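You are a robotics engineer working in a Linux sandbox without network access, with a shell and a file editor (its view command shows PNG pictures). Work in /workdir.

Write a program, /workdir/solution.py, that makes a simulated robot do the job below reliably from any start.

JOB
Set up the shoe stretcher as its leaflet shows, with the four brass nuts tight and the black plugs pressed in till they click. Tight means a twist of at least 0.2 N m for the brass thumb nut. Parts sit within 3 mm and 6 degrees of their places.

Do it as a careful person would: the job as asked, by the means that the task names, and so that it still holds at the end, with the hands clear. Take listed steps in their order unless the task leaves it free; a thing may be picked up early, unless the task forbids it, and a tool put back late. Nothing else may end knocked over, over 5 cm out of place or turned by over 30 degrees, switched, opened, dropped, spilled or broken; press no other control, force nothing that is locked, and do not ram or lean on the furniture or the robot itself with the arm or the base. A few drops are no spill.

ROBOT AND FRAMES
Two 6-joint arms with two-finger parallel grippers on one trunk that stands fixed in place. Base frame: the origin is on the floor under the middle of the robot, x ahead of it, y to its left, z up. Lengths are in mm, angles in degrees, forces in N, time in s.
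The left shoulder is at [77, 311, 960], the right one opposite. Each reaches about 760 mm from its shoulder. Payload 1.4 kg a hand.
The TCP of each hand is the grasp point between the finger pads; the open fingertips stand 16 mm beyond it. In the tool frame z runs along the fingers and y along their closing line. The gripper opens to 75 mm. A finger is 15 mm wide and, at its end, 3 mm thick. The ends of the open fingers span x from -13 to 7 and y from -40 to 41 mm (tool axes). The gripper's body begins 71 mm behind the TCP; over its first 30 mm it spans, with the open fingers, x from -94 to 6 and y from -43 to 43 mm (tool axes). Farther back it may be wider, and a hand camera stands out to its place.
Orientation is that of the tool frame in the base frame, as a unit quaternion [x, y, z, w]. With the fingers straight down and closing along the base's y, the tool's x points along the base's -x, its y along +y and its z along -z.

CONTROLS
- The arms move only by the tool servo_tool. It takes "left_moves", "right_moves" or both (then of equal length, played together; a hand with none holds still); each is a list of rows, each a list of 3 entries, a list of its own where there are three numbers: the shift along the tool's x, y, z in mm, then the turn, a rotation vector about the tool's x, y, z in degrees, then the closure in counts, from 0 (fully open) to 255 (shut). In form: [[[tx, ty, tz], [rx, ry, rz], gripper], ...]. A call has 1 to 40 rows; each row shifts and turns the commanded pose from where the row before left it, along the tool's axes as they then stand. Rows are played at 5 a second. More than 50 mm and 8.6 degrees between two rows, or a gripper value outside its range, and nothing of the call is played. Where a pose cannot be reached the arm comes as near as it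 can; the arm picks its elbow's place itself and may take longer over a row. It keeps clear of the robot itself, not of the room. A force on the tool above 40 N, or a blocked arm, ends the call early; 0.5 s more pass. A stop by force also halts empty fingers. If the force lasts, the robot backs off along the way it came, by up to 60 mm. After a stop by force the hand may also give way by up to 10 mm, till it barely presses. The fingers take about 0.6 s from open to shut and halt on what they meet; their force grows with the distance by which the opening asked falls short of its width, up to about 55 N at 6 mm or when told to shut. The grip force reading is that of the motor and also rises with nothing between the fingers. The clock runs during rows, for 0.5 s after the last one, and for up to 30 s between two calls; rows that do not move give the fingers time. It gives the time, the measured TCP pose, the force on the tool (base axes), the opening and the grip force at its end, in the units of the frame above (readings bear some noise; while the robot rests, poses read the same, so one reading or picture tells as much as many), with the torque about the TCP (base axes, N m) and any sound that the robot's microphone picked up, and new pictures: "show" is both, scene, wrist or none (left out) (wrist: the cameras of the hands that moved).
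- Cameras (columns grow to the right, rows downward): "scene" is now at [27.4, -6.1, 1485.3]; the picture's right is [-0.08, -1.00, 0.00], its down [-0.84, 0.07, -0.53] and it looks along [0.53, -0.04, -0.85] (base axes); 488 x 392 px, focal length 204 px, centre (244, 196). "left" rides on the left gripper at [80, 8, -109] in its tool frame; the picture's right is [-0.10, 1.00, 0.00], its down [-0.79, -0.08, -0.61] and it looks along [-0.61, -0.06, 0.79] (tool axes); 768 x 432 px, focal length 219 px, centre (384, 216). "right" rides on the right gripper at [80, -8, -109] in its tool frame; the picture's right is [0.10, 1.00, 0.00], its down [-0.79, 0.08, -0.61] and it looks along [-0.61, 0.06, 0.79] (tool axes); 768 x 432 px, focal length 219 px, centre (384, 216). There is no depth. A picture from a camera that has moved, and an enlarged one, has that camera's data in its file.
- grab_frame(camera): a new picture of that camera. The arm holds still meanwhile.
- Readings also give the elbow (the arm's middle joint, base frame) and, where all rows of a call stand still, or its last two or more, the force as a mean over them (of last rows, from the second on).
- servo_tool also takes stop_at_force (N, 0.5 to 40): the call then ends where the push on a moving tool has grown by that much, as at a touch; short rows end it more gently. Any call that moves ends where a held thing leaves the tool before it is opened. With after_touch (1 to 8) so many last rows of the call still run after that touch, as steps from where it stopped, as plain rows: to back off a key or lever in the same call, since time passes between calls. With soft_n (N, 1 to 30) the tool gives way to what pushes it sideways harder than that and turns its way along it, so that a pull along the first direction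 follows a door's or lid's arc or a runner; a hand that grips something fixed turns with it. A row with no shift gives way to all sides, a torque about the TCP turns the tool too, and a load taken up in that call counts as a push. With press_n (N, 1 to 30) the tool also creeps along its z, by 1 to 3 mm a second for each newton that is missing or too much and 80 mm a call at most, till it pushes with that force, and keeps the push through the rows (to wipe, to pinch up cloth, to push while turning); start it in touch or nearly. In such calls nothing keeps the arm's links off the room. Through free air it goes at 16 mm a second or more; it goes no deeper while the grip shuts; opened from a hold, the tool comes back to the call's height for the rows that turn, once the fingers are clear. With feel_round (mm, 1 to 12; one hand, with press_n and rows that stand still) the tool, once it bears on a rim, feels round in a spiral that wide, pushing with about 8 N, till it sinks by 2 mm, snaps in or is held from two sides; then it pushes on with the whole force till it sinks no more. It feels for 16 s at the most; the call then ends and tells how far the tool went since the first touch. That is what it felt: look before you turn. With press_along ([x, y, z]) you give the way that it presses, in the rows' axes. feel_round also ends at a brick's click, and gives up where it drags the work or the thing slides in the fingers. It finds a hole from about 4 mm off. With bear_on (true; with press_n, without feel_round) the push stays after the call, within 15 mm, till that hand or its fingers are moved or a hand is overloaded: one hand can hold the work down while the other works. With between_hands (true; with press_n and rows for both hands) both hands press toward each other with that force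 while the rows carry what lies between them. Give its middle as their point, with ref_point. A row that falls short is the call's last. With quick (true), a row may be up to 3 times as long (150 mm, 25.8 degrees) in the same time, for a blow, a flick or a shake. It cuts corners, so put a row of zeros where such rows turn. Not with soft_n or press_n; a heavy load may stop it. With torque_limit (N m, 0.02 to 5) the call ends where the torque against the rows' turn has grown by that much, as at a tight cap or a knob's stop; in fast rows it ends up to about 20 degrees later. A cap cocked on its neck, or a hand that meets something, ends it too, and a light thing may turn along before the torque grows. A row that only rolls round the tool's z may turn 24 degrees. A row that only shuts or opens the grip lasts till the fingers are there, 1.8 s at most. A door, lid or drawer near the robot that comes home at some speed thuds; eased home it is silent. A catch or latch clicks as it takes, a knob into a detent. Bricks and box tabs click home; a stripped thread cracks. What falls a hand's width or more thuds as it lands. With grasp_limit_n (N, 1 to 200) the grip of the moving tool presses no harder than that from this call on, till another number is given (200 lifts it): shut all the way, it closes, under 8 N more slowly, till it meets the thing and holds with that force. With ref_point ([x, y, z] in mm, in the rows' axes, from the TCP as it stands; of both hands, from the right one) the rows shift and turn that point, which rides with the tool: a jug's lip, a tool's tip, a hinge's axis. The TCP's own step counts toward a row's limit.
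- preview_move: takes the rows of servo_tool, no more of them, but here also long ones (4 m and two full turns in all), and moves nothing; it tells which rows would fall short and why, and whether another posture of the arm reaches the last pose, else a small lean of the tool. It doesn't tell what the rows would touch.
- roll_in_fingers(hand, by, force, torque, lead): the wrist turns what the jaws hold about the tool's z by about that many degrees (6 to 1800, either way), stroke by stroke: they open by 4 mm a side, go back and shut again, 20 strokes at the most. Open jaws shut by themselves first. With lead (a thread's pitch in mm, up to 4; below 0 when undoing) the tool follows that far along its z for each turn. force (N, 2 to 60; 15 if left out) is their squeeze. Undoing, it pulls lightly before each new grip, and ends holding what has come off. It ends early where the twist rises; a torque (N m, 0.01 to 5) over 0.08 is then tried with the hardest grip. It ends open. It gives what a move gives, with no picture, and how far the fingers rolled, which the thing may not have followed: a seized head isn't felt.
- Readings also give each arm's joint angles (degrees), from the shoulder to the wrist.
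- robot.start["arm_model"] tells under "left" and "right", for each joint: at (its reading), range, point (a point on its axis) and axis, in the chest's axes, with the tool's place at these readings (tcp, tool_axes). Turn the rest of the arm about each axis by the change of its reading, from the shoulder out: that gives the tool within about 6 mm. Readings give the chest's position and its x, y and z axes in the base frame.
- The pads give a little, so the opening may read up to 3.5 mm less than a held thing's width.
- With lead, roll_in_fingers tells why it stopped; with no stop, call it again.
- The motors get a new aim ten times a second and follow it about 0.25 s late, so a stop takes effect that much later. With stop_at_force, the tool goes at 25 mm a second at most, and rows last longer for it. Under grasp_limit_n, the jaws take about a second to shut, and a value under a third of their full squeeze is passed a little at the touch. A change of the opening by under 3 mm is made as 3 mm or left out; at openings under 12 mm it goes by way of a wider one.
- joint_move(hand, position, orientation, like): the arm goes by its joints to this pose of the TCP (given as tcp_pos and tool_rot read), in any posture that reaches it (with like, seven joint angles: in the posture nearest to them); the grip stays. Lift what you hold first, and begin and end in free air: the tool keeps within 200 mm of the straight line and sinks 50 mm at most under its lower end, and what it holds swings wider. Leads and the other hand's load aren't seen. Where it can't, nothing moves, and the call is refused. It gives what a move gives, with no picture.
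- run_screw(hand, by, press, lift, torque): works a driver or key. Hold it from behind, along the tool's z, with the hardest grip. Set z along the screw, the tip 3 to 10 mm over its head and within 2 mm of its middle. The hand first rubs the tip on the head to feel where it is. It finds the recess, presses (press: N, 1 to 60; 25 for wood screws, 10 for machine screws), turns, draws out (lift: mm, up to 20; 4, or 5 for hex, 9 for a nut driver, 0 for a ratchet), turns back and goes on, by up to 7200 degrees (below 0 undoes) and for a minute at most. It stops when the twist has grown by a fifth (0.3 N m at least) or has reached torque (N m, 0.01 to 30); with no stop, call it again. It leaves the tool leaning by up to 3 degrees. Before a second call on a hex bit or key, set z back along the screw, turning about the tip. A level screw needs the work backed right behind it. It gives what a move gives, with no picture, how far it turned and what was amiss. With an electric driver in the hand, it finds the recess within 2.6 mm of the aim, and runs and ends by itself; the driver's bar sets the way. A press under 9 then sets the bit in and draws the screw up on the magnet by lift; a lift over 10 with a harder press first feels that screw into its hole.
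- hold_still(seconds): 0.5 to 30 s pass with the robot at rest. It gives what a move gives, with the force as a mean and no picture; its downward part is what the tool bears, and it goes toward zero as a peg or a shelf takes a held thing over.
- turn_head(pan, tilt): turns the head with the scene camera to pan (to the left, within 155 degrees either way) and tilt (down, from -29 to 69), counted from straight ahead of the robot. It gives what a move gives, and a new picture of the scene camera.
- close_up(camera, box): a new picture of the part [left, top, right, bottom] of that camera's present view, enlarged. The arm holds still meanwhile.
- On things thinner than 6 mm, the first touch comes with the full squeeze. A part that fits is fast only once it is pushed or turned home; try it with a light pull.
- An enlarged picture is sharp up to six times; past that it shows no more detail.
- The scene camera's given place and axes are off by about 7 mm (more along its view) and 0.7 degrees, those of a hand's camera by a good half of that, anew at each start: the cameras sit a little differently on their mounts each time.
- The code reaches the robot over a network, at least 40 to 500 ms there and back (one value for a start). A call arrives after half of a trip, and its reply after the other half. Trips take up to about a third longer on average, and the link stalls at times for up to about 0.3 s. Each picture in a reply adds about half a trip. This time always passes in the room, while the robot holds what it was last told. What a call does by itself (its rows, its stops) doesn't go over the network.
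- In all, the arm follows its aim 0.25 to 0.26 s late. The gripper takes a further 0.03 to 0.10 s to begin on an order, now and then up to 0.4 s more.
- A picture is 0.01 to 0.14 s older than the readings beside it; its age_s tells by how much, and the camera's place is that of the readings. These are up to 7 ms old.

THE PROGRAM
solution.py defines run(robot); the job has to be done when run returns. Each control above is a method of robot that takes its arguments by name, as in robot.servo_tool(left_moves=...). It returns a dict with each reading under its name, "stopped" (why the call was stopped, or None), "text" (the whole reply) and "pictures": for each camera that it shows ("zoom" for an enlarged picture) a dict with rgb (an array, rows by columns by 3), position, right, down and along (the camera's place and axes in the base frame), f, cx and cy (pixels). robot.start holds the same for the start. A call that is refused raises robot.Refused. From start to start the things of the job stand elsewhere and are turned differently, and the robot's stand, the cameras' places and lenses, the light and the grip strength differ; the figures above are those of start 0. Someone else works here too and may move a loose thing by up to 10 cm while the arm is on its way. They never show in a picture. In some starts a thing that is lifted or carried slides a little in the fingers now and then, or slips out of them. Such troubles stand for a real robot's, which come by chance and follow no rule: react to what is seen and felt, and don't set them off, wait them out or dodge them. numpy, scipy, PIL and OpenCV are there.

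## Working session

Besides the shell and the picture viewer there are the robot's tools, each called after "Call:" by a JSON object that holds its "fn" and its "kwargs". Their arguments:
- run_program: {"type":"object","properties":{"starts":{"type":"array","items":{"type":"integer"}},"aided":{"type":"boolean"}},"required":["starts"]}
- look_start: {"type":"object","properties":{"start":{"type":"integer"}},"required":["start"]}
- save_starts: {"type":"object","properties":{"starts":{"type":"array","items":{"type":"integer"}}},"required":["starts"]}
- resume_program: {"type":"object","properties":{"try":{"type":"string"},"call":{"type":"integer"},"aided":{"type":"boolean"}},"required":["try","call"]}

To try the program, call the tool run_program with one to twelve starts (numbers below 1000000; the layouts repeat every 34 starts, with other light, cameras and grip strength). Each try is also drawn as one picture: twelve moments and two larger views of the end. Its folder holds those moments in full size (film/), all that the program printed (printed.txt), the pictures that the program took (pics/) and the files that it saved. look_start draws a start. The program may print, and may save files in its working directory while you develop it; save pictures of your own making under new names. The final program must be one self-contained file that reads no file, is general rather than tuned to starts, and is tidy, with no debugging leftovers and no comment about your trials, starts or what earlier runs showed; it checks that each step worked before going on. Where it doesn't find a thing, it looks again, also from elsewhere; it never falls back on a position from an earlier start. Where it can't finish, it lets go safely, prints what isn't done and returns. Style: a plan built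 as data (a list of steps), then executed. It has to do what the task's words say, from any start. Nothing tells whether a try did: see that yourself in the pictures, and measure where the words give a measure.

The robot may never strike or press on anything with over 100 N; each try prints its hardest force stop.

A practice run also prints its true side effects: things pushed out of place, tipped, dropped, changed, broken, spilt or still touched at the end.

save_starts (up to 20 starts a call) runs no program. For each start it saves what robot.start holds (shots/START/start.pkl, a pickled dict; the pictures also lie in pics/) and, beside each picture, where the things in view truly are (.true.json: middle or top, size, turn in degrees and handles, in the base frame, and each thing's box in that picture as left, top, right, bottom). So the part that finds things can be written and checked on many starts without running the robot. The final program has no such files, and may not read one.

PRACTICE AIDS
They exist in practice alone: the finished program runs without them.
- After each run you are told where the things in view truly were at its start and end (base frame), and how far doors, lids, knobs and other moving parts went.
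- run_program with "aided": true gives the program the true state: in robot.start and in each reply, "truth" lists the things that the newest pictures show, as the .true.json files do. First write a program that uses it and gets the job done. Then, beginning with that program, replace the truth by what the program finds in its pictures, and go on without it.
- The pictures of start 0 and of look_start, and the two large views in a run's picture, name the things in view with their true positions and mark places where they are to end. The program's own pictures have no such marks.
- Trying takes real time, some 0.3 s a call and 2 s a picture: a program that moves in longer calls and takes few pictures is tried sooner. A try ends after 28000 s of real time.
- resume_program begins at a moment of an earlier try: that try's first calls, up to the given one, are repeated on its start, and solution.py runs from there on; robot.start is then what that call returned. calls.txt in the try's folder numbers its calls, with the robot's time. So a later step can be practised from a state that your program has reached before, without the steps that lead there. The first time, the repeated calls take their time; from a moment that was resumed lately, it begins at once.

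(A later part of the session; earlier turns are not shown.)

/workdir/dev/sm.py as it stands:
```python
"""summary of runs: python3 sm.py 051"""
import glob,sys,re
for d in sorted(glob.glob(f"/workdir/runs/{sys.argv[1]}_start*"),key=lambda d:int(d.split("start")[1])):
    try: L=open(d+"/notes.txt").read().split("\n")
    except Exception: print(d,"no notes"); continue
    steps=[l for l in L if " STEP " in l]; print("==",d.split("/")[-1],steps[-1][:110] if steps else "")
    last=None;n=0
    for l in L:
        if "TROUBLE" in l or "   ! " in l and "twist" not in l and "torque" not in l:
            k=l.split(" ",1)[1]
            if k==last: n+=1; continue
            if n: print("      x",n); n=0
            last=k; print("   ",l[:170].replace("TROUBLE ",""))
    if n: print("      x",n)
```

Call:
{"fn": "run_program", "kwargs": {"starts": [1,3,7,13,14,17,18,19]}}

```text
start 1: the program ran to its end; ended at 1554 s after 558 calls; force stops 0; side effects: none; picture: runs/055_start1/film.png
truly, at the start (base frame, mm): left outer toe half middle [597.0, 266.0, 753.0], turned -98.0 degrees; left inner toe half middle [592.0, 188.0, 753.0], turned -83.0 degrees; spreader wedge middle [473.0, 276.0, 753.0], turned 43.0 degrees; instep block middle [355.0, 452.0, 750.0], turned -5.0 degrees; heel riser middle [335.0, -16.0, 746.0], turned 180.0 degrees; heel block middle [357.0, 216.0, 757.0], turned -16.0 degrees; right outer toe half middle [515.0, -236.0, 753.0], turned -83.0 degrees; right inner toe half middle [601.0, -128.0, 753.0], turned -100.0 degrees; spreader wedge middle [761.0, -217.0, 753.0], turned 83.0 degrees; instep block middle [733.0, -294.0, 750.0], turned 24.0 degrees; heel riser middle [454.0, -134.0, 746.0], turned -161.0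 degrees; heel block middle [572.0, -361.0, 757.0], turned -3.0 degrees; pressure plug middle [342.0, 149.0, 749.0], turned 177.0 degrees; pressure plug middle [687.0, 360.0, 749.0], turned 82.0 degrees; brass thumb nut middle [387.0, 304.0, 747.0], turned -24.0 degrees; brass thumb nut middle [469.0, 169.0, 747.0], turned 61.0 degrees
truly, at the end (base frame, mm): left outer toe half middle [597.0, 266.0, 753.0], turned -98.0 degrees; left inner toe half middle [592.0, 188.0, 753.0], turned -83.0 degrees; spreader wedge middle [526.0, 96.0, 771.0], turned -90.0 degrees; instep block middle [355.0, 452.0, 750.0], turned -5.0 degrees; heel riser middle [427.0, -36.0, 764.0], turned -90.0 degrees; heel block middle [357.0, 216.0, 757.0], turned -16.0 degrees; right outer toe half middle [515.0, -236.0, 753.0], turned -83.0 degrees; right inner toe half middle [601.0, -128.0, 753.0], turned -100.0 degrees; spreader wedge middle [761.0, -217.0, 753.0], turned 83.0 degrees; instep block middle [733.0, -294.0, 750.0], turned 24.0 degrees; heel riser middle [427.0, 96.0, 764.0], turned -90.0 degrees; heel block middle [572.0, -361.0, 757.0], turned -3.0 degrees; pressure plug middle [342.0, 149.0, 749.0], turned 177.0 degrees; brass thumb nut middle [387.0, 304.0, 747.0], turned -24.0 degrees; brass thumb nut middle [469.0, 169.0, 747.0], turned 61.0 degrees; pressure plug middle [403.0, -272.0, 749.0], turned 151.0 degrees
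fit the spreader wedge (right stretcher): the wedge is not where it was
fit the spreader wedge (right stretcher): the wedge is not where it was
fit the spreader wedge (right stretcher): the wedge is not where it was
fit the spreader wedge (right stretcher): the wedge is not where it was
fit the spreader wedge (right stretcher): the wedge is not where it was
fit the spreader wedge (right stretcher): the wedge is not where it was
fit the spreader wedge (right stretcher): the wedge is not where it was
fit the spreader wedge (right stretcher): the wedge is not where it was
fit the spreader wedge (right stretcher): the wedge is not where it was
fit the spreader wedge (right stretcher): the wedge is not where it was
fit the spreader wedge (right stretcher): the wedge is not where it was
fit the spreader wedge (right stretcher): the wedge is not where it was
FAILED 7 fit the spreader wedge (right stretcher)

start 3: the program ran to its end; ended at 2664 s after 1003 calls; force stops 1, the hardest at 40 N; side effects: none; picture: runs/055_start3/film.png
truly, at the start (base frame, mm): left outer toe half middle [462.0, 230.0, 753.0], turned -97.0 degrees; left inner toe half middle [440.0, 148.0, 753.0], turned -88.0 degrees; spreader wedge middle [201.0, 284.0, 753.0], turned -59.0 degrees; instep block middle [393.0, 369.0, 750.0], turned -4.0 degrees; heel riser middle [201.0, 176.0, 746.0], turned -146.0 degrees; heel block middle [310.0, 243.0, 757.0], turned 59.0 degrees; right outer toe half middle [443.0, -274.0, 753.0], turned -92.0 degrees; right inner toe half middle [448.0, -208.0, 753.0], turned -90.0 degrees; spreader wedge middle [194.0, -368.0, 753.0], turned -72.0 degrees; instep block middle [403.0, -389.0, 750.0], turned -74.0 degrees; heel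 riser middle [267.0, -192.0, 746.0], turned 31.0 degrees; heel block middle [245.0, -292.0, 757.0], turned -92.0 degrees; pressure plug middle [279.0, 400.0, 749.0], turned 119.0 degrees; pressure plug middle [591.0, 429.0, 749.0], turned 96.0 degrees; brass thumb nut middle [199.0, -69.0, 747.0], turned 143.0 degrees; brass thumb nut middle [499.0, 298.0, 747.0], turned -44.0 degrees
truly, at the end (base frame, mm): left outer toe half middle [428.0, 71.0, 771.0], turned -90.0 degrees; left inner toe half middle [430.0, 22.0, 771.0], turned -90.0 degrees; spreader wedge middle [375.0, 46.0, 771.0], turned -90.0 degrees; instep block middle [380.0, 46.0, 794.0], turned -91.0 degrees; heel riser middle [276.0, -86.0, 764.0], turned -90.0 degrees; heel block middle [275.0, -86.0, 787.0], turned -91.0 degrees; right outer toe half middle [427.0, -111.0, 771.0], turned -90.0 degrees; right inner toe half middle [431.0, -62.0, 771.0], turned -90.0 degrees; spreader wedge middle [375.0, -86.0, 771.0], turned -90.0 degrees; instep block middle [380.0, -86.0, 794.0], turned -91.0 degrees; heel riser middle [277.0, 46.0, 764.0], turned -90.0 degrees; heel block middle [275.0, 46.0, 787.0], turned -90.0 degrees; pressure plug middle [431.0, 75.0, 786.0], turned 139.0 degrees; pressure plug middle [430.0, -115.0, 786.0], turned -122.0 degrees; brass thumb nut middle [266.0, 46.0, 811.0], turned 132.0 degrees; brass thumb nut middle [366.0, 46.0, 811.0], turned 23.0 degrees
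move the nuts that the blocks would shut in: the hand did not get to its place
move the nuts that the blocks would shut in: stopped in row 4 (left hand): the force on the tool passed its limit at 40 N (the readings are from after the stop); the commanded pose is now the measured one
DONE

start 7: the program ran to its end; ended at 2846 s after 1110 calls; force stops 0; side effects: none; picture: runs/055_start7/film.png
truly, at the start (base frame, mm): left outer toe half middle [448.0, 246.0, 753.0], turned -103.0 degrees; left inner toe half middle [442.0, 140.0, 753.0], turned -94.0 degrees; spreader wedge middle [373.0, 400.0, 753.0], turned -6.0 degrees; instep block middle [484.0, 376.0, 750.0], turned -162.0 degrees; heel riser middle [286.0, 141.0, 746.0], turned -97.0 degrees; heel block middle [194.0, 226.0, 757.0], turned 2.0 degrees; right outer toe half middle [446.0, -263.0, 753.0], turned -99.0 degrees; right inner toe half middle [444.0, -177.0, 753.0], turned -82.0 degrees; spreader wedge middle [606.0, -311.0, 753.0], turned -27.0 degrees; instep block middle [512.0, -376.0, 750.0], turned -83.0 degrees; heel riser middle [295.0, -188.0, 746.0], turned -91.0 degrees; heel block middle [311.0, -308.0, 757.0], turned -84.0 degrees; pressure plug middle [608.0, 346.0, 749.0], turned 42.0 degrees; pressure plug middle [245.0, 397.0, 749.0], turned -87.0 degrees; brass thumb nut middle [196.0, -115.0, 747.0], turned 177.0 degrees; brass thumb nut middle [189.0, 151.0, 747.0], turned 21.0 degrees
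truly, at the end (base frame, mm): left outer toe half middle [427.0, 71.0, 771.0], turned -90.0 degrees; left inner toe half middle [431.0, 22.0, 771.0], turned -91.0 degrees; spreader wedge middle [376.0, 46.0, 771.0], turned -91.0 degrees; instep block middle [380.0, -86.0, 794.0], turned -90.0 degrees; heel riser middle [276.0, -86.0, 764.0], turned -91.0 degrees; heel block middle [276.0, -86.0, 787.0], turned -90.0 degrees; right outer toe half middle [427.0, -111.0, 771.0], turned -90.0 degrees; right inner toe half middle [431.0, -63.0, 771.0], turned -90.0 degrees; spreader wedge middle [375.0, -86.0, 771.0], turned -90.0 degrees; instep block middle [381.0, 46.0, 794.0], turned -91.0 degrees; heel riser middle [276.0, 46.0, 764.0], turned -90.0 degrees; heel block middle [276.0, 46.0, 787.0], turned -91.0 degrees; pressure plug middle [430.0, -115.0, 786.0], turned -161.0 degrees; pressure plug middle [439.0, 20.0, 786.0], turned 116.0 degrees; brass thumb nut middle [266.0, -86.0, 811.0], turned 163.0 degrees; brass thumb nut middle [366.0, -86.0, 811.0], turned 131.0 degrees
move the nuts that the blocks would shut in: the nut was missed
DONE

start 13: the program ran to its end; ended at 2785 s after 1065 calls; force stops 0; side effects: none; picture: runs/055_start13/film.png
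truly, at the start (base frame, mm): left outer toe half middle [594.0, 294.0, 753.0], turned -90.0 degrees; left inner toe half middle [588.0, 216.0, 753.0], turned -85.0 degrees; spreader wedge middle [583.0, 369.0, 753.0], turned -158.0 degrees; instep block middle [734.0, 395.0, 750.0], turned -56.0 degrees; heel riser middle [446.0, 212.0, 746.0], turned -93.0 degrees; heel block middle [448.0, 299.0, 757.0], turned -86.0 degrees; right outer toe half middle [583.0, -252.0, 753.0], turned -104.0 degrees; right inner toe half middle [600.0, -122.0, 753.0], turned -85.0 degrees; spreader wedge middle [474.0, -165.0, 753.0], turned 30.0 degrees; instep block middle [644.0, -355.0, 750.0], turned -15.0 degrees; heel riser middle [341.0, -104.0, 746.0], turned 90.0 degrees; heel block middle [349.0, -199.0, 757.0], turned -112.0 degrees; pressure plug middle [361.0, 269.0, 749.0], turned 94.0 degrees; pressure plug middle [349.0, 140.0, 749.0], turned -82.0 degrees; brass thumb nut middle [575.0, 451.0, 747.0], turned -31.0 degrees; brass thumb nut middle [345.0, 423.0, 747.0], turned -82.0 degrees
truly, at the end (base frame, mm): left outer toe half middle [578.0, 120.0, 771.0], turned -90.0 degrees; left inner toe half middle [581.0, 72.0, 771.0], turned -90.0 degrees; spreader wedge middle [525.0, -36.0, 771.0], turned -89.0 degrees; instep block middle [530.0, 96.0, 794.0], turned -90.0 degrees; heel riser middle [426.0, 96.0, 764.0], turned -90.0 degrees; heel block middle [427.0, 95.0, 787.0], turned -90.0 degrees; right outer toe half middle [577.0, -61.0, 771.0], turned -90.0 degrees; right inner toe half middle [581.0, -13.0, 771.0], turned -90.0 degrees; spreader wedge middle [526.0, 97.0, 771.0], turned -90.0 degrees; instep block middle [530.0, -36.0, 794.0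], turned -91.0 degrees; heel riser middle [426.0, -36.0, 764.0], turned -91.0 degrees; heel block middle [426.0, -36.0, 787.0], turned -90.0 degrees; pressure plug middle [588.0, 70.0, 786.0], turned 93.0 degrees; pressure plug middle [581.0, 124.0, 786.0], turned 140.0 degrees; brass thumb nut middle [416.0, 96.0, 811.0], turned -97.0 degrees; brass thumb nut middle [416.0, -36.0, 811.0], turned 40.0 degrees
press the inner plug till it clicks (right stretcher): the plug did not click
slip a nut over the heel post (left stretcher): stopped in row 9 (left hand): the held thing left the tool; the commanded pose is now the measured one
slip a nut over the heel post (left stretcher): the nut is not where it was
DONE

start 14: the program ran to its end; ended at 2560 s after 936 calls; force stops 0; side effects: none; picture: runs/055_start14/film.png
truly, at the start (base frame, mm): left outer toe half middle [451.0, 312.0, 753.0], turned -86.0 degrees; left inner toe half middle [420.0, 224.0, 753.0], turned -95.0 degrees; spreader wedge middle [309.0, 206.0, 753.0], turned 170.0 degrees; instep block middle [586.0, 373.0, 750.0], turned -81.0 degrees; heel riser middle [208.0, 192.0, 746.0], turned 162.0 degrees; heel block middle [313.0, 300.0, 757.0], turned -96.0 degrees; right outer toe half middle [444.0, -234.0, 753.0], turned -90.0 degrees; right inner toe half middle [442.0, -168.0, 753.0], turned -89.0 degrees; spreader wedge middle [260.0, -266.0, 753.0], turned -108.0 degrees; instep block middle [580.0, -323.0, 750.0], turned -3.0 degrees; heel riser middle [311.0, -165.0, 746.0], turned -11.0 degrees; heel block middle [214.0, -187.0, 757.0], turned -92.0 degrees; pressure plug middle [214.0, 310.0, 749.0], turned 118.0 degrees; pressure plug middle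 [515.0, 439.0, 749.0], turned 168.0 degrees; brass thumb nut middle [357.0, 453.0, 747.0], turned 36.0 degrees; brass thumb nut middle [202.0, 492.0, 747.0], turned 105.0 degrees
truly, at the end (base frame, mm): left outer toe half middle [427.0, 121.0, 771.0], turned -90.0 degrees; left inner toe half middle [431.0, 73.0, 771.0], turned -90.0 degrees; spreader wedge middle [375.0, -36.0, 771.0], turned -90.0 degrees; instep block middle [380.0, 97.0, 794.0], turned -90.0 degrees; heel riser middle [276.0, -36.0, 764.0], turned -90.0 degrees; heel block middle [276.0, 96.0, 787.0], turned -90.0 degrees; right outer toe half middle [427.0, -61.0, 771.0], turned -90.0 degrees; right inner toe half middle [430.0, -12.0, 771.0], turned -90.0 degrees; spreader wedge middle [376.0, 96.0, 771.0], turned -90.0 degrees; instep block middle [379.0, -36.0, 794.0], turned -90.0 degrees; heel riser middle [276.0, 96.0, 764.0], turned -90.0 degrees; heel block middle [276.0, -36.0, 787.0], turned -90.0 degrees; pressure plug middle [430.0, -65.0, 786.0], turned -142.0 degrees; brass thumb nut middle [266.0, 96.0, 811.0], turned 2.0 degrees; brass thumb nut middle [266.0, -36.0, 811.0], turned 127.0 degrees; brass thumb nut middle [366.0, 96.0, 811.0], turned 143.0 degrees
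DONE

start 17: the program ran to its end; ended at 2988 s after 1079 calls; force stops 0; side effects: none; picture: runs/055_start17/film.png
truly, at the start (base frame, mm): left outer toe half middle [535.0, 201.0, 753.0], turned -93.0 degrees; left inner toe half middle [511.0, 79.0, 753.0], turned -100.0 degrees; spreader wedge middle [255.0, 362.0, 753.0], turned 4.0 degrees; instep block middle [589.0, 281.0, 750.0], turned 103.0 degrees; heel riser middle [358.0, 109.0, 746.0], turned -71.0 degrees; heel block middle [681.0, 241.0, 757.0], turned 16.0 degrees; right outer toe half middle [502.0, -338.0, 753.0], turned -91.0 degrees; right inner toe half middle [531.0, -241.0, 753.0], turned -65.0 degrees; spreader wedge middle [437.0, -416.0, 753.0], turned 76.0 degrees; instep block middle [547.0, -440.0, 750.0], turned 20.0 degrees; heel riser middle [361.0, -255.0, 746.0], turned -102.0 degrees; heel block middle [361.0, -347.0, 757.0], turned -95.0 degrees; pressure plug middle [276.0, 82.0, 749.0], turned 65.0 degrees; pressure plug middle [491.0, 274.0, 749.0], turned -123.0 degrees; brass thumb nut middle [244.0, -177.0, 747.0], turned 69.0 degrees; brass thumb nut middle [315.0, 187.0, 747.0], turned 161.0 degrees
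truly, at the end (base frame, mm): left outer toe half middle [478.0, 20.0, 771.0], turned -90.0 degrees; left inner toe half middle [480.0, -27.0, 771.0], turned -90.0 degrees; spreader wedge middle [426.0, -136.0, 771.0], turned -90.0 degrees; instep block middle [430.0, -5.0, 794.0], turned -91.0 degrees; heel riser middle [325.0, -4.0, 764.0], turned -90.0 degrees; heel block middle [326.0, -136.0, 787.0], turned -90.0 degrees; right outer toe half middle [477.0, -160.0, 771.0], turned -90.0 degrees; right inner toe half middle [480.0, -112.0, 771.0], turned -90.0 degrees; spreader wedge middle [425.0, -5.0, 771.0], turned -90.0 degrees; instep block middle [430.0, -136.0, 794.0], turned -90.0 degrees; heel riser middle [325.0, -137.0, 764.0], turned -90.0 degrees; heel block middle [325.0, -4.0, 787.0], turned -91.0 degrees; pressure plug middle [480.0, 24.0, 786.0], turned -41.0 degrees; pressure plug middle [487.0, -30.0, 786.0], turned 63.0 degrees; brass thumb nut middle [316.0, -4.0, 811.0], turned 69.0 degrees; brass thumb nut middle [416.0, -4.0, 811.0], turned -83.0 degrees
fit the heel block (right stretcher): the heel block was missed
DONE

start 18: the program ran to its end; ended at 2192 s after 836 calls; force stops 0; side effects: none; picture: runs/055_start18/film.png
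truly, at the start (base frame, mm): left outer toe half middle [485.0, 334.0, 753.0], turned -95.0 degrees; left inner toe half middle [447.0, 240.0, 753.0], turned -101.0 degrees; spreader wedge middle [660.0, 402.0, 753.0], turned -130.0 degrees; instep block middle [440.0, 452.0, 750.0], turned -27.0 degrees; heel riser middle [252.0, 250.0, 746.0], turned -84.0 degrees; heel block middle [250.0, 470.0, 757.0], turned 4.0 degrees; right outer toe half middle [513.0, -177.0, 753.0], turned -95.0 degrees; right inner toe half middle [486.0, -69.0, 753.0], turned -91.0 degrees; spreader wedge middle [469.0, -244.0, 753.0], turned -106.0 degrees; instep block middle [655.0, -230.0, 750.0], turned -68.0 degrees; heel riser middle [349.0, -115.0, 746.0], turned 178.0 degrees; heel block middle [348.0, -207.0, 757.0], turned -83.0 degrees; pressure plug middle [366.0, 351.0, 749.0], turned -16.0 degrees; pressure plug middle [536.0, 467.0, 749.0], turned -42.0 degrees; brass thumb nut middle [301.0, 356.0, 747.0], turned -15.0 degrees; brass thumb nut middle [328.0, 491.0, 747.0], turned -101.0 degrees
truly, at the end (base frame, mm): left outer toe half middle [478.0, 171.0, 771.0], turned -90.0 degrees; left inner toe half middle [481.0, 123.0, 771.0], turned -90.0 degrees; instep block middle [430.0, 146.0, 794.0], turned -91.0 degrees; heel riser middle [326.0, 14.0, 764.0], turned -91.0 degrees; heel block middle [327.0, 146.0, 787.0], turned -90.0 degrees; right outer toe half middle [478.0, -11.0, 771.0], turned -90.0 degrees; right inner toe half middle [481.0, 38.0, 771.0], turned -90.0 degrees; spreader wedge middle [426.0, 147.0, 771.0], turned -90.0 degrees; instep block middle [430.0, 15.0, 794.0], turned -91.0 degrees; heel riser middle [327.0, 146.0, 764.0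], turned -90.0 degrees; heel block middle [327.0, 15.0, 787.0], turned -90.0 degrees; pressure plug middle [489.0, 41.0, 786.0], turned -97.0 degrees; brass thumb nut middle [416.0, 146.0, 811.0], turned -114.0 degrees; brass thumb nut middle [316.0, 146.0, 811.0], turned 12.0 degrees; pressure plug middle [488.0, 121.0, 786.0], turned -139.0 degrees; pressure plug middle [481.0, 175.0, 786.0], turned 101.0 degrees
DONE

start 19: the program ran to its end; ended at 2774 s after 1016 calls; force stops 0; side effects: none; picture: runs/055_start19/film.png
truly, at the start (base frame, mm): left outer toe half middle [500.0, 191.0, 753.0], turned -91.0 degrees; left inner toe half middle [500.0, 118.0, 753.0], turned -97.0 degrees; spreader wedge middle [269.0, 345.0, 753.0], turned 65.0 degrees; instep block middle [667.0, 319.0, 750.0], turned -85.0 degrees; heel riser middle [359.0, 107.0, 746.0], turned 95.0 degrees; heel block middle [356.0, 197.0, 757.0], turned -83.0 degrees; right outer toe half middle [496.0, -295.0, 753.0], turned -87.0 degrees; right inner toe half middle [499.0, -228.0, 753.0], turned -92.0 degrees; spreader wedge middle [472.0, -389.0, 753.0], turned 96.0 degrees; instep block middle [646.0, -350.0, 750.0], turned 176.0 degrees; heel riser middle [341.0, -232.0, 746.0], turned -76.0 degrees; heel block middle [351.0, -347.0, 757.0], turned -82.0 degrees; pressure plug middle [231.0, 178.0, 749.0], turned 166.0 degrees; pressure plug middle [276.0, 236.0, 749.0], turned -172.0 degrees; brass thumb nut middle [256.0, 39.0, 747.0], turned -107.0 degrees; brass thumb nut middle [425.0, 290.0, 747.0], turned 32.0 degrees
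truly, at the end (base frame, mm): left outer toe half middle [477.0, 21.0, 771.0], turned -90.0 degrees; left inner toe half middle [480.0, -28.0, 771.0], turned -90.0 degrees; instep block middle [430.0, -4.0, 794.0], turned -90.0 degrees; heel riser middle [326.0, -4.0, 764.0], turned -90.0 degrees; heel block middle [327.0, -5.0, 787.0], turned -90.0 degrees; right outer toe half middle [477.0, -160.0, 771.0], turned -90.0 degrees; right inner toe half middle [480.0, -112.0, 771.0], turned -90.0 degrees; instep block middle [430.0, -136.0, 794.0], turned -90.0 degrees; heel riser middle [325.0, -136.0, 764.0], turned -90.0 degrees; heel block middle [325.0, -136.0, 787.0], turned -90.0 degrees; pressure plug middle [487.0, -31.0, 786.0], turned 72.0 degrees; brass thumb nut middle [316.0, -136.0, 811.0], turned 115.0 degrees; brass thumb nut middle [416.0, -4.0, 811.0], turned 144.0 degrees; pressure plug middle [480.0, -164.0, 786.0], turned -95.0 degrees; pressure plug middle [488.0, -109.0, 786.0], turned -115.0 degrees; brass thumb nut middle [316.0, -4.0, 811.0], turned -6.0 degrees
stand a plug in the inner toe half (left stretcher): no hand settled on the plug
DONE
```

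```bash
cd /workdir; ls; wc -l src/*
```

```text
build.py
dev
mont.py
old
pics
runs
shots
solution.py
src
start0
v
   171 src/a_geometry.py
   129 src/b_shapes.py
   146 src/c_vision.py
   327 src/d_arm.py
   248 src/e_search.py
   203 src/f_room.py
   363 src/g_plans.py
   254 src/h_job.py
   479 src/i_hands.py
    89 src/z_plan.py
  2409 total
```

```bash
cd /workdir/dev; python3 sm.py 055; cat lab.py; cat ../build.py; cat stub.py
```

```text
== 055_start1 557 STEP 7 fit the spreader wedge (right stretcher) False clock 1543 cpu 328
    124 fit the spreader wedge (right stretcher) the wedge is not where it was
      x 11
== 055_start3 1002 STEP 32 tighten the heel nut (right stretcher) True clock 2655 cpu 1
    496 move the nuts that the blocks would shut in the hand did not get to its place
    509    ! servo_tool stopped in row 4 (left hand): the force on the tool passed its limit at 40 N (the readings are from after the stop); the commanded pose is now the mea
    511 move the nuts that the blocks would shut in stopped in row 4 (left hand): the force on the tool passed its limit at 40 N (the readings are from after the stop
== 055_start7 1108 STEP 32 tighten the heel nut (right stretcher) True clock 2836 cpu 1
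    627 move the nuts that the blocks would shut in the nut was missed
== 055_start13 1064 STEP 32 tighten the heel nut (right stretcher) True clock 2776 cpu 1
    391    ! servo_tool stopped in row 5 (right hand): the arm was blocked (hand on something outside); the commanded pose is now the measured one
    394    ! servo_tool stopped in row 7 (right hand): the arm was blocked (hand on something outside); the commanded pose is now the measured one
    397    ! servo_tool stopped in row 8 (right hand): the arm was blocked (hand on something outside); the commanded pose is now the measured one
      x 1
    404 press the inner plug till it clicks (right stretcher) the plug did not click
    415    ! servo_tool stopped in row 5 (right hand): the arm was blocked (hand on something outside); the commanded pose is now the measured one
    846    ! servo_tool stopped in row 9 (left hand): the held thing left the tool; the commanded pose is now the measured one
    848 slip a nut over the heel post (left stretcher) stopped in row 9 (left hand): the held thing left the tool; the commanded pose is now the measured one
    877 slip a nut over the heel post (left stretcher) the nut is not where it was
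== 055_start14 934 STEP 32 tighten the heel nut (right stretcher) True clock 2550 cpu 1
== 055_start17 1078 STEP 32 tighten the heel nut (right stretcher) True clock 2979 cpu 1
    702 fit the heel block (right stretcher) the heel block was missed
== 055_start18 834 STEP 32 tighten the heel nut (right stretcher) True clock 2182 cpu 1
== 055_start19 1015 STEP 32 tighten the heel nut (right stretcher) True clock 2765 cpu 1
    331 stand a plug in the inner toe half (left stretcher) no hand settled on the plug
"""dev harness: overlays, logs, checkpoints"""
import os
os.environ.setdefault("OMP_NUM_THREADS","1"); os.environ.setdefault("OPENBLAS_NUM_THREADS","1")
import core as K, numpy as np, cv2, pickle, copy, time, traceback
from core import *
np.set_printoptions(precision=1,suppress=True,linewidth=220)
N=[0]; LOG=[]; OV={"on":True}
def note(*w): print(N[0],*[("%.2f"%x if isinstance(x,float) else x) for x in w],file=open("notes.txt","a"))
K.note=note
_call=K.Link.call
KNOWN=("left_","right_","chest","head","right joints","left joints","text","stopped","pictures","clock","stops so far")
def call(s,control,**kw):
    r=_call(s,control,**kw); N[0]+=1
    LOG.append({k:v for k,v in r.items() if k!="pictures"}|dict(n=N[0],call=control,kw=kw,cmd={h:a.command.copy() for h,a in s.arms.items()},q={h:a.q for h,a in s.arms.items()}))
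    if r.get("stopped"): note("   !",control,r["stopped"])
    x={k:v for k,v in r.items() if not k.startswith(KNOWN) and not(isinstance(v,str) and v=="" and (k=="taken" or "f, cx" in k))}
    if x: note("   +",x)
    return r
K.Link.call=call
_track=K.track
def track(view,shape,guess,doubt,cover=(),*a,**k):
    f=_track(view,shape,guess,doubt,cover,*a,**k)
    kind=[k_ for k_,v in SHAPES.items() if v is shape]
    if kind and kind[0] in OV.get("dump",()) and view.size[0]<1000:
        os.makedirs("views",exist_ok=True); v=copy.copy(view); v.rgb=v.rgb.astype(np.float16); pickle.dump((kind[0],v,f.pose,cover[:1],f.share),open(f"views/{N[0]:04d}.pkl","wb"))
    if not OV["on"] or view.size[0]>1000: return f
    if OV.get("view") is not view: OV.update(view=view,im=np.uint8(np.clip(view.rgb[...,::-1]/255,0,1)**.7*255).copy(),n=N[0])
    im=OV["im"]
    for pose,col in ((guess,(0,0,255)),(f.pose,(0,255,0))):
        for u in view.pixels(at(pose,visible_edges(view,shape,pose,cover)[1])).round().astype(int): im[u[1]:u[1]+(2 if col[1] else 1),u[0]:u[0]+(2 if col[1] else 1)]=col
    os.makedirs("ov",exist_ok=True); cv2.putText(im,str(OV["n"]),(3,16),0,.6,(255,0,255),2); cv2.imwrite(f"ov/{OV['n']:04d}.jpg",im,[1,88]); return f
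K.track=track
def save(): pickle.dump(LOG,open("log.pkl","wb"))
def keep(name,job,extra=None):
    for l in job.link.lenses.values(): l.rgb=None
    r=job.link.robot; job.link.robot=None; os.makedirs("ck",exist_ok=True); pickle.dump((job,extra,N[0]),open(f"ck/{name}.pkl","wb")); job.link.robot=r; note("CHECKPOINT",name)
def back(path,robot):
    job,extra,N[0]=pickle.load(open("/workdir/runs/"+path+".pkl","rb")); job.link.robot=robot; return job,extra
def upgrade(J):
    """bring an older checkpoint up to date"""
    for a in J.arms:
        if not hasattr(a,"shunned"): a.shunned=[]
        c=a.calibration
        if not hasattr(c,"tie"):
            k=Calibration(c.sign,c.base); k.views,k.finger_views=c.views,c.finger_views; [k.solve() for _ in range(4)]; a.calibration=k
    if not hasattr(J.room,"bare"): J.room.bare=J.room.table&(J.room.clutter<=TABLE); J.room.upset=set()
    for p in J.room.parts:
        p.kind=p.kind.replace("spare bar","plug stand")
        if not hasattr(p,"ambiguous"): p.ambiguous=p.kind=="plug"
    return J
def txt():
    r=LOG[-1]; note("     TEXT",[l for l in r["text"].split("\n") if l.split(":")[0] not in r])
def go(robot,ck=None,first=0,last=99):
    """run the plan from a checkpoint, keeping one after every step"""
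    try:
        if ck:
            J,i=back(ck,robot); J.__class__=Job; upgrade(J); first=first or i+1
        else: J=Job(robot)
        for i,step in list(enumerate(PLAN))[first:last+1]:
            t=time.process_time(); ok=J.do(step); note("STEP",i,step.title,ok,"clock %.0f cpu %.0f"%(max([l.get("clock",0) for l in LOG[-9:]]+[0]),time.process_time()-t))
            if not ok: print("FAILED",i,step.title); break
            keep(f"s{i}",J,i)
        else: print("DONE")
        J.withdraw()
    except Exception: traceback.print_exc(file=__import__("sys").stdout)
    save()
import glob,sys
src="".join(open(f).read() for f in sorted(glob.glob("/workdir/src/[a-z]_*.py")))
open(sys.argv[1] if len(sys.argv)>1 else "/workdir/dev/core.py","w").write(src)
import sys; sys.path.insert(0,"/workdir/dev")
from lab import *
def run(robot):
    go(robot)
```

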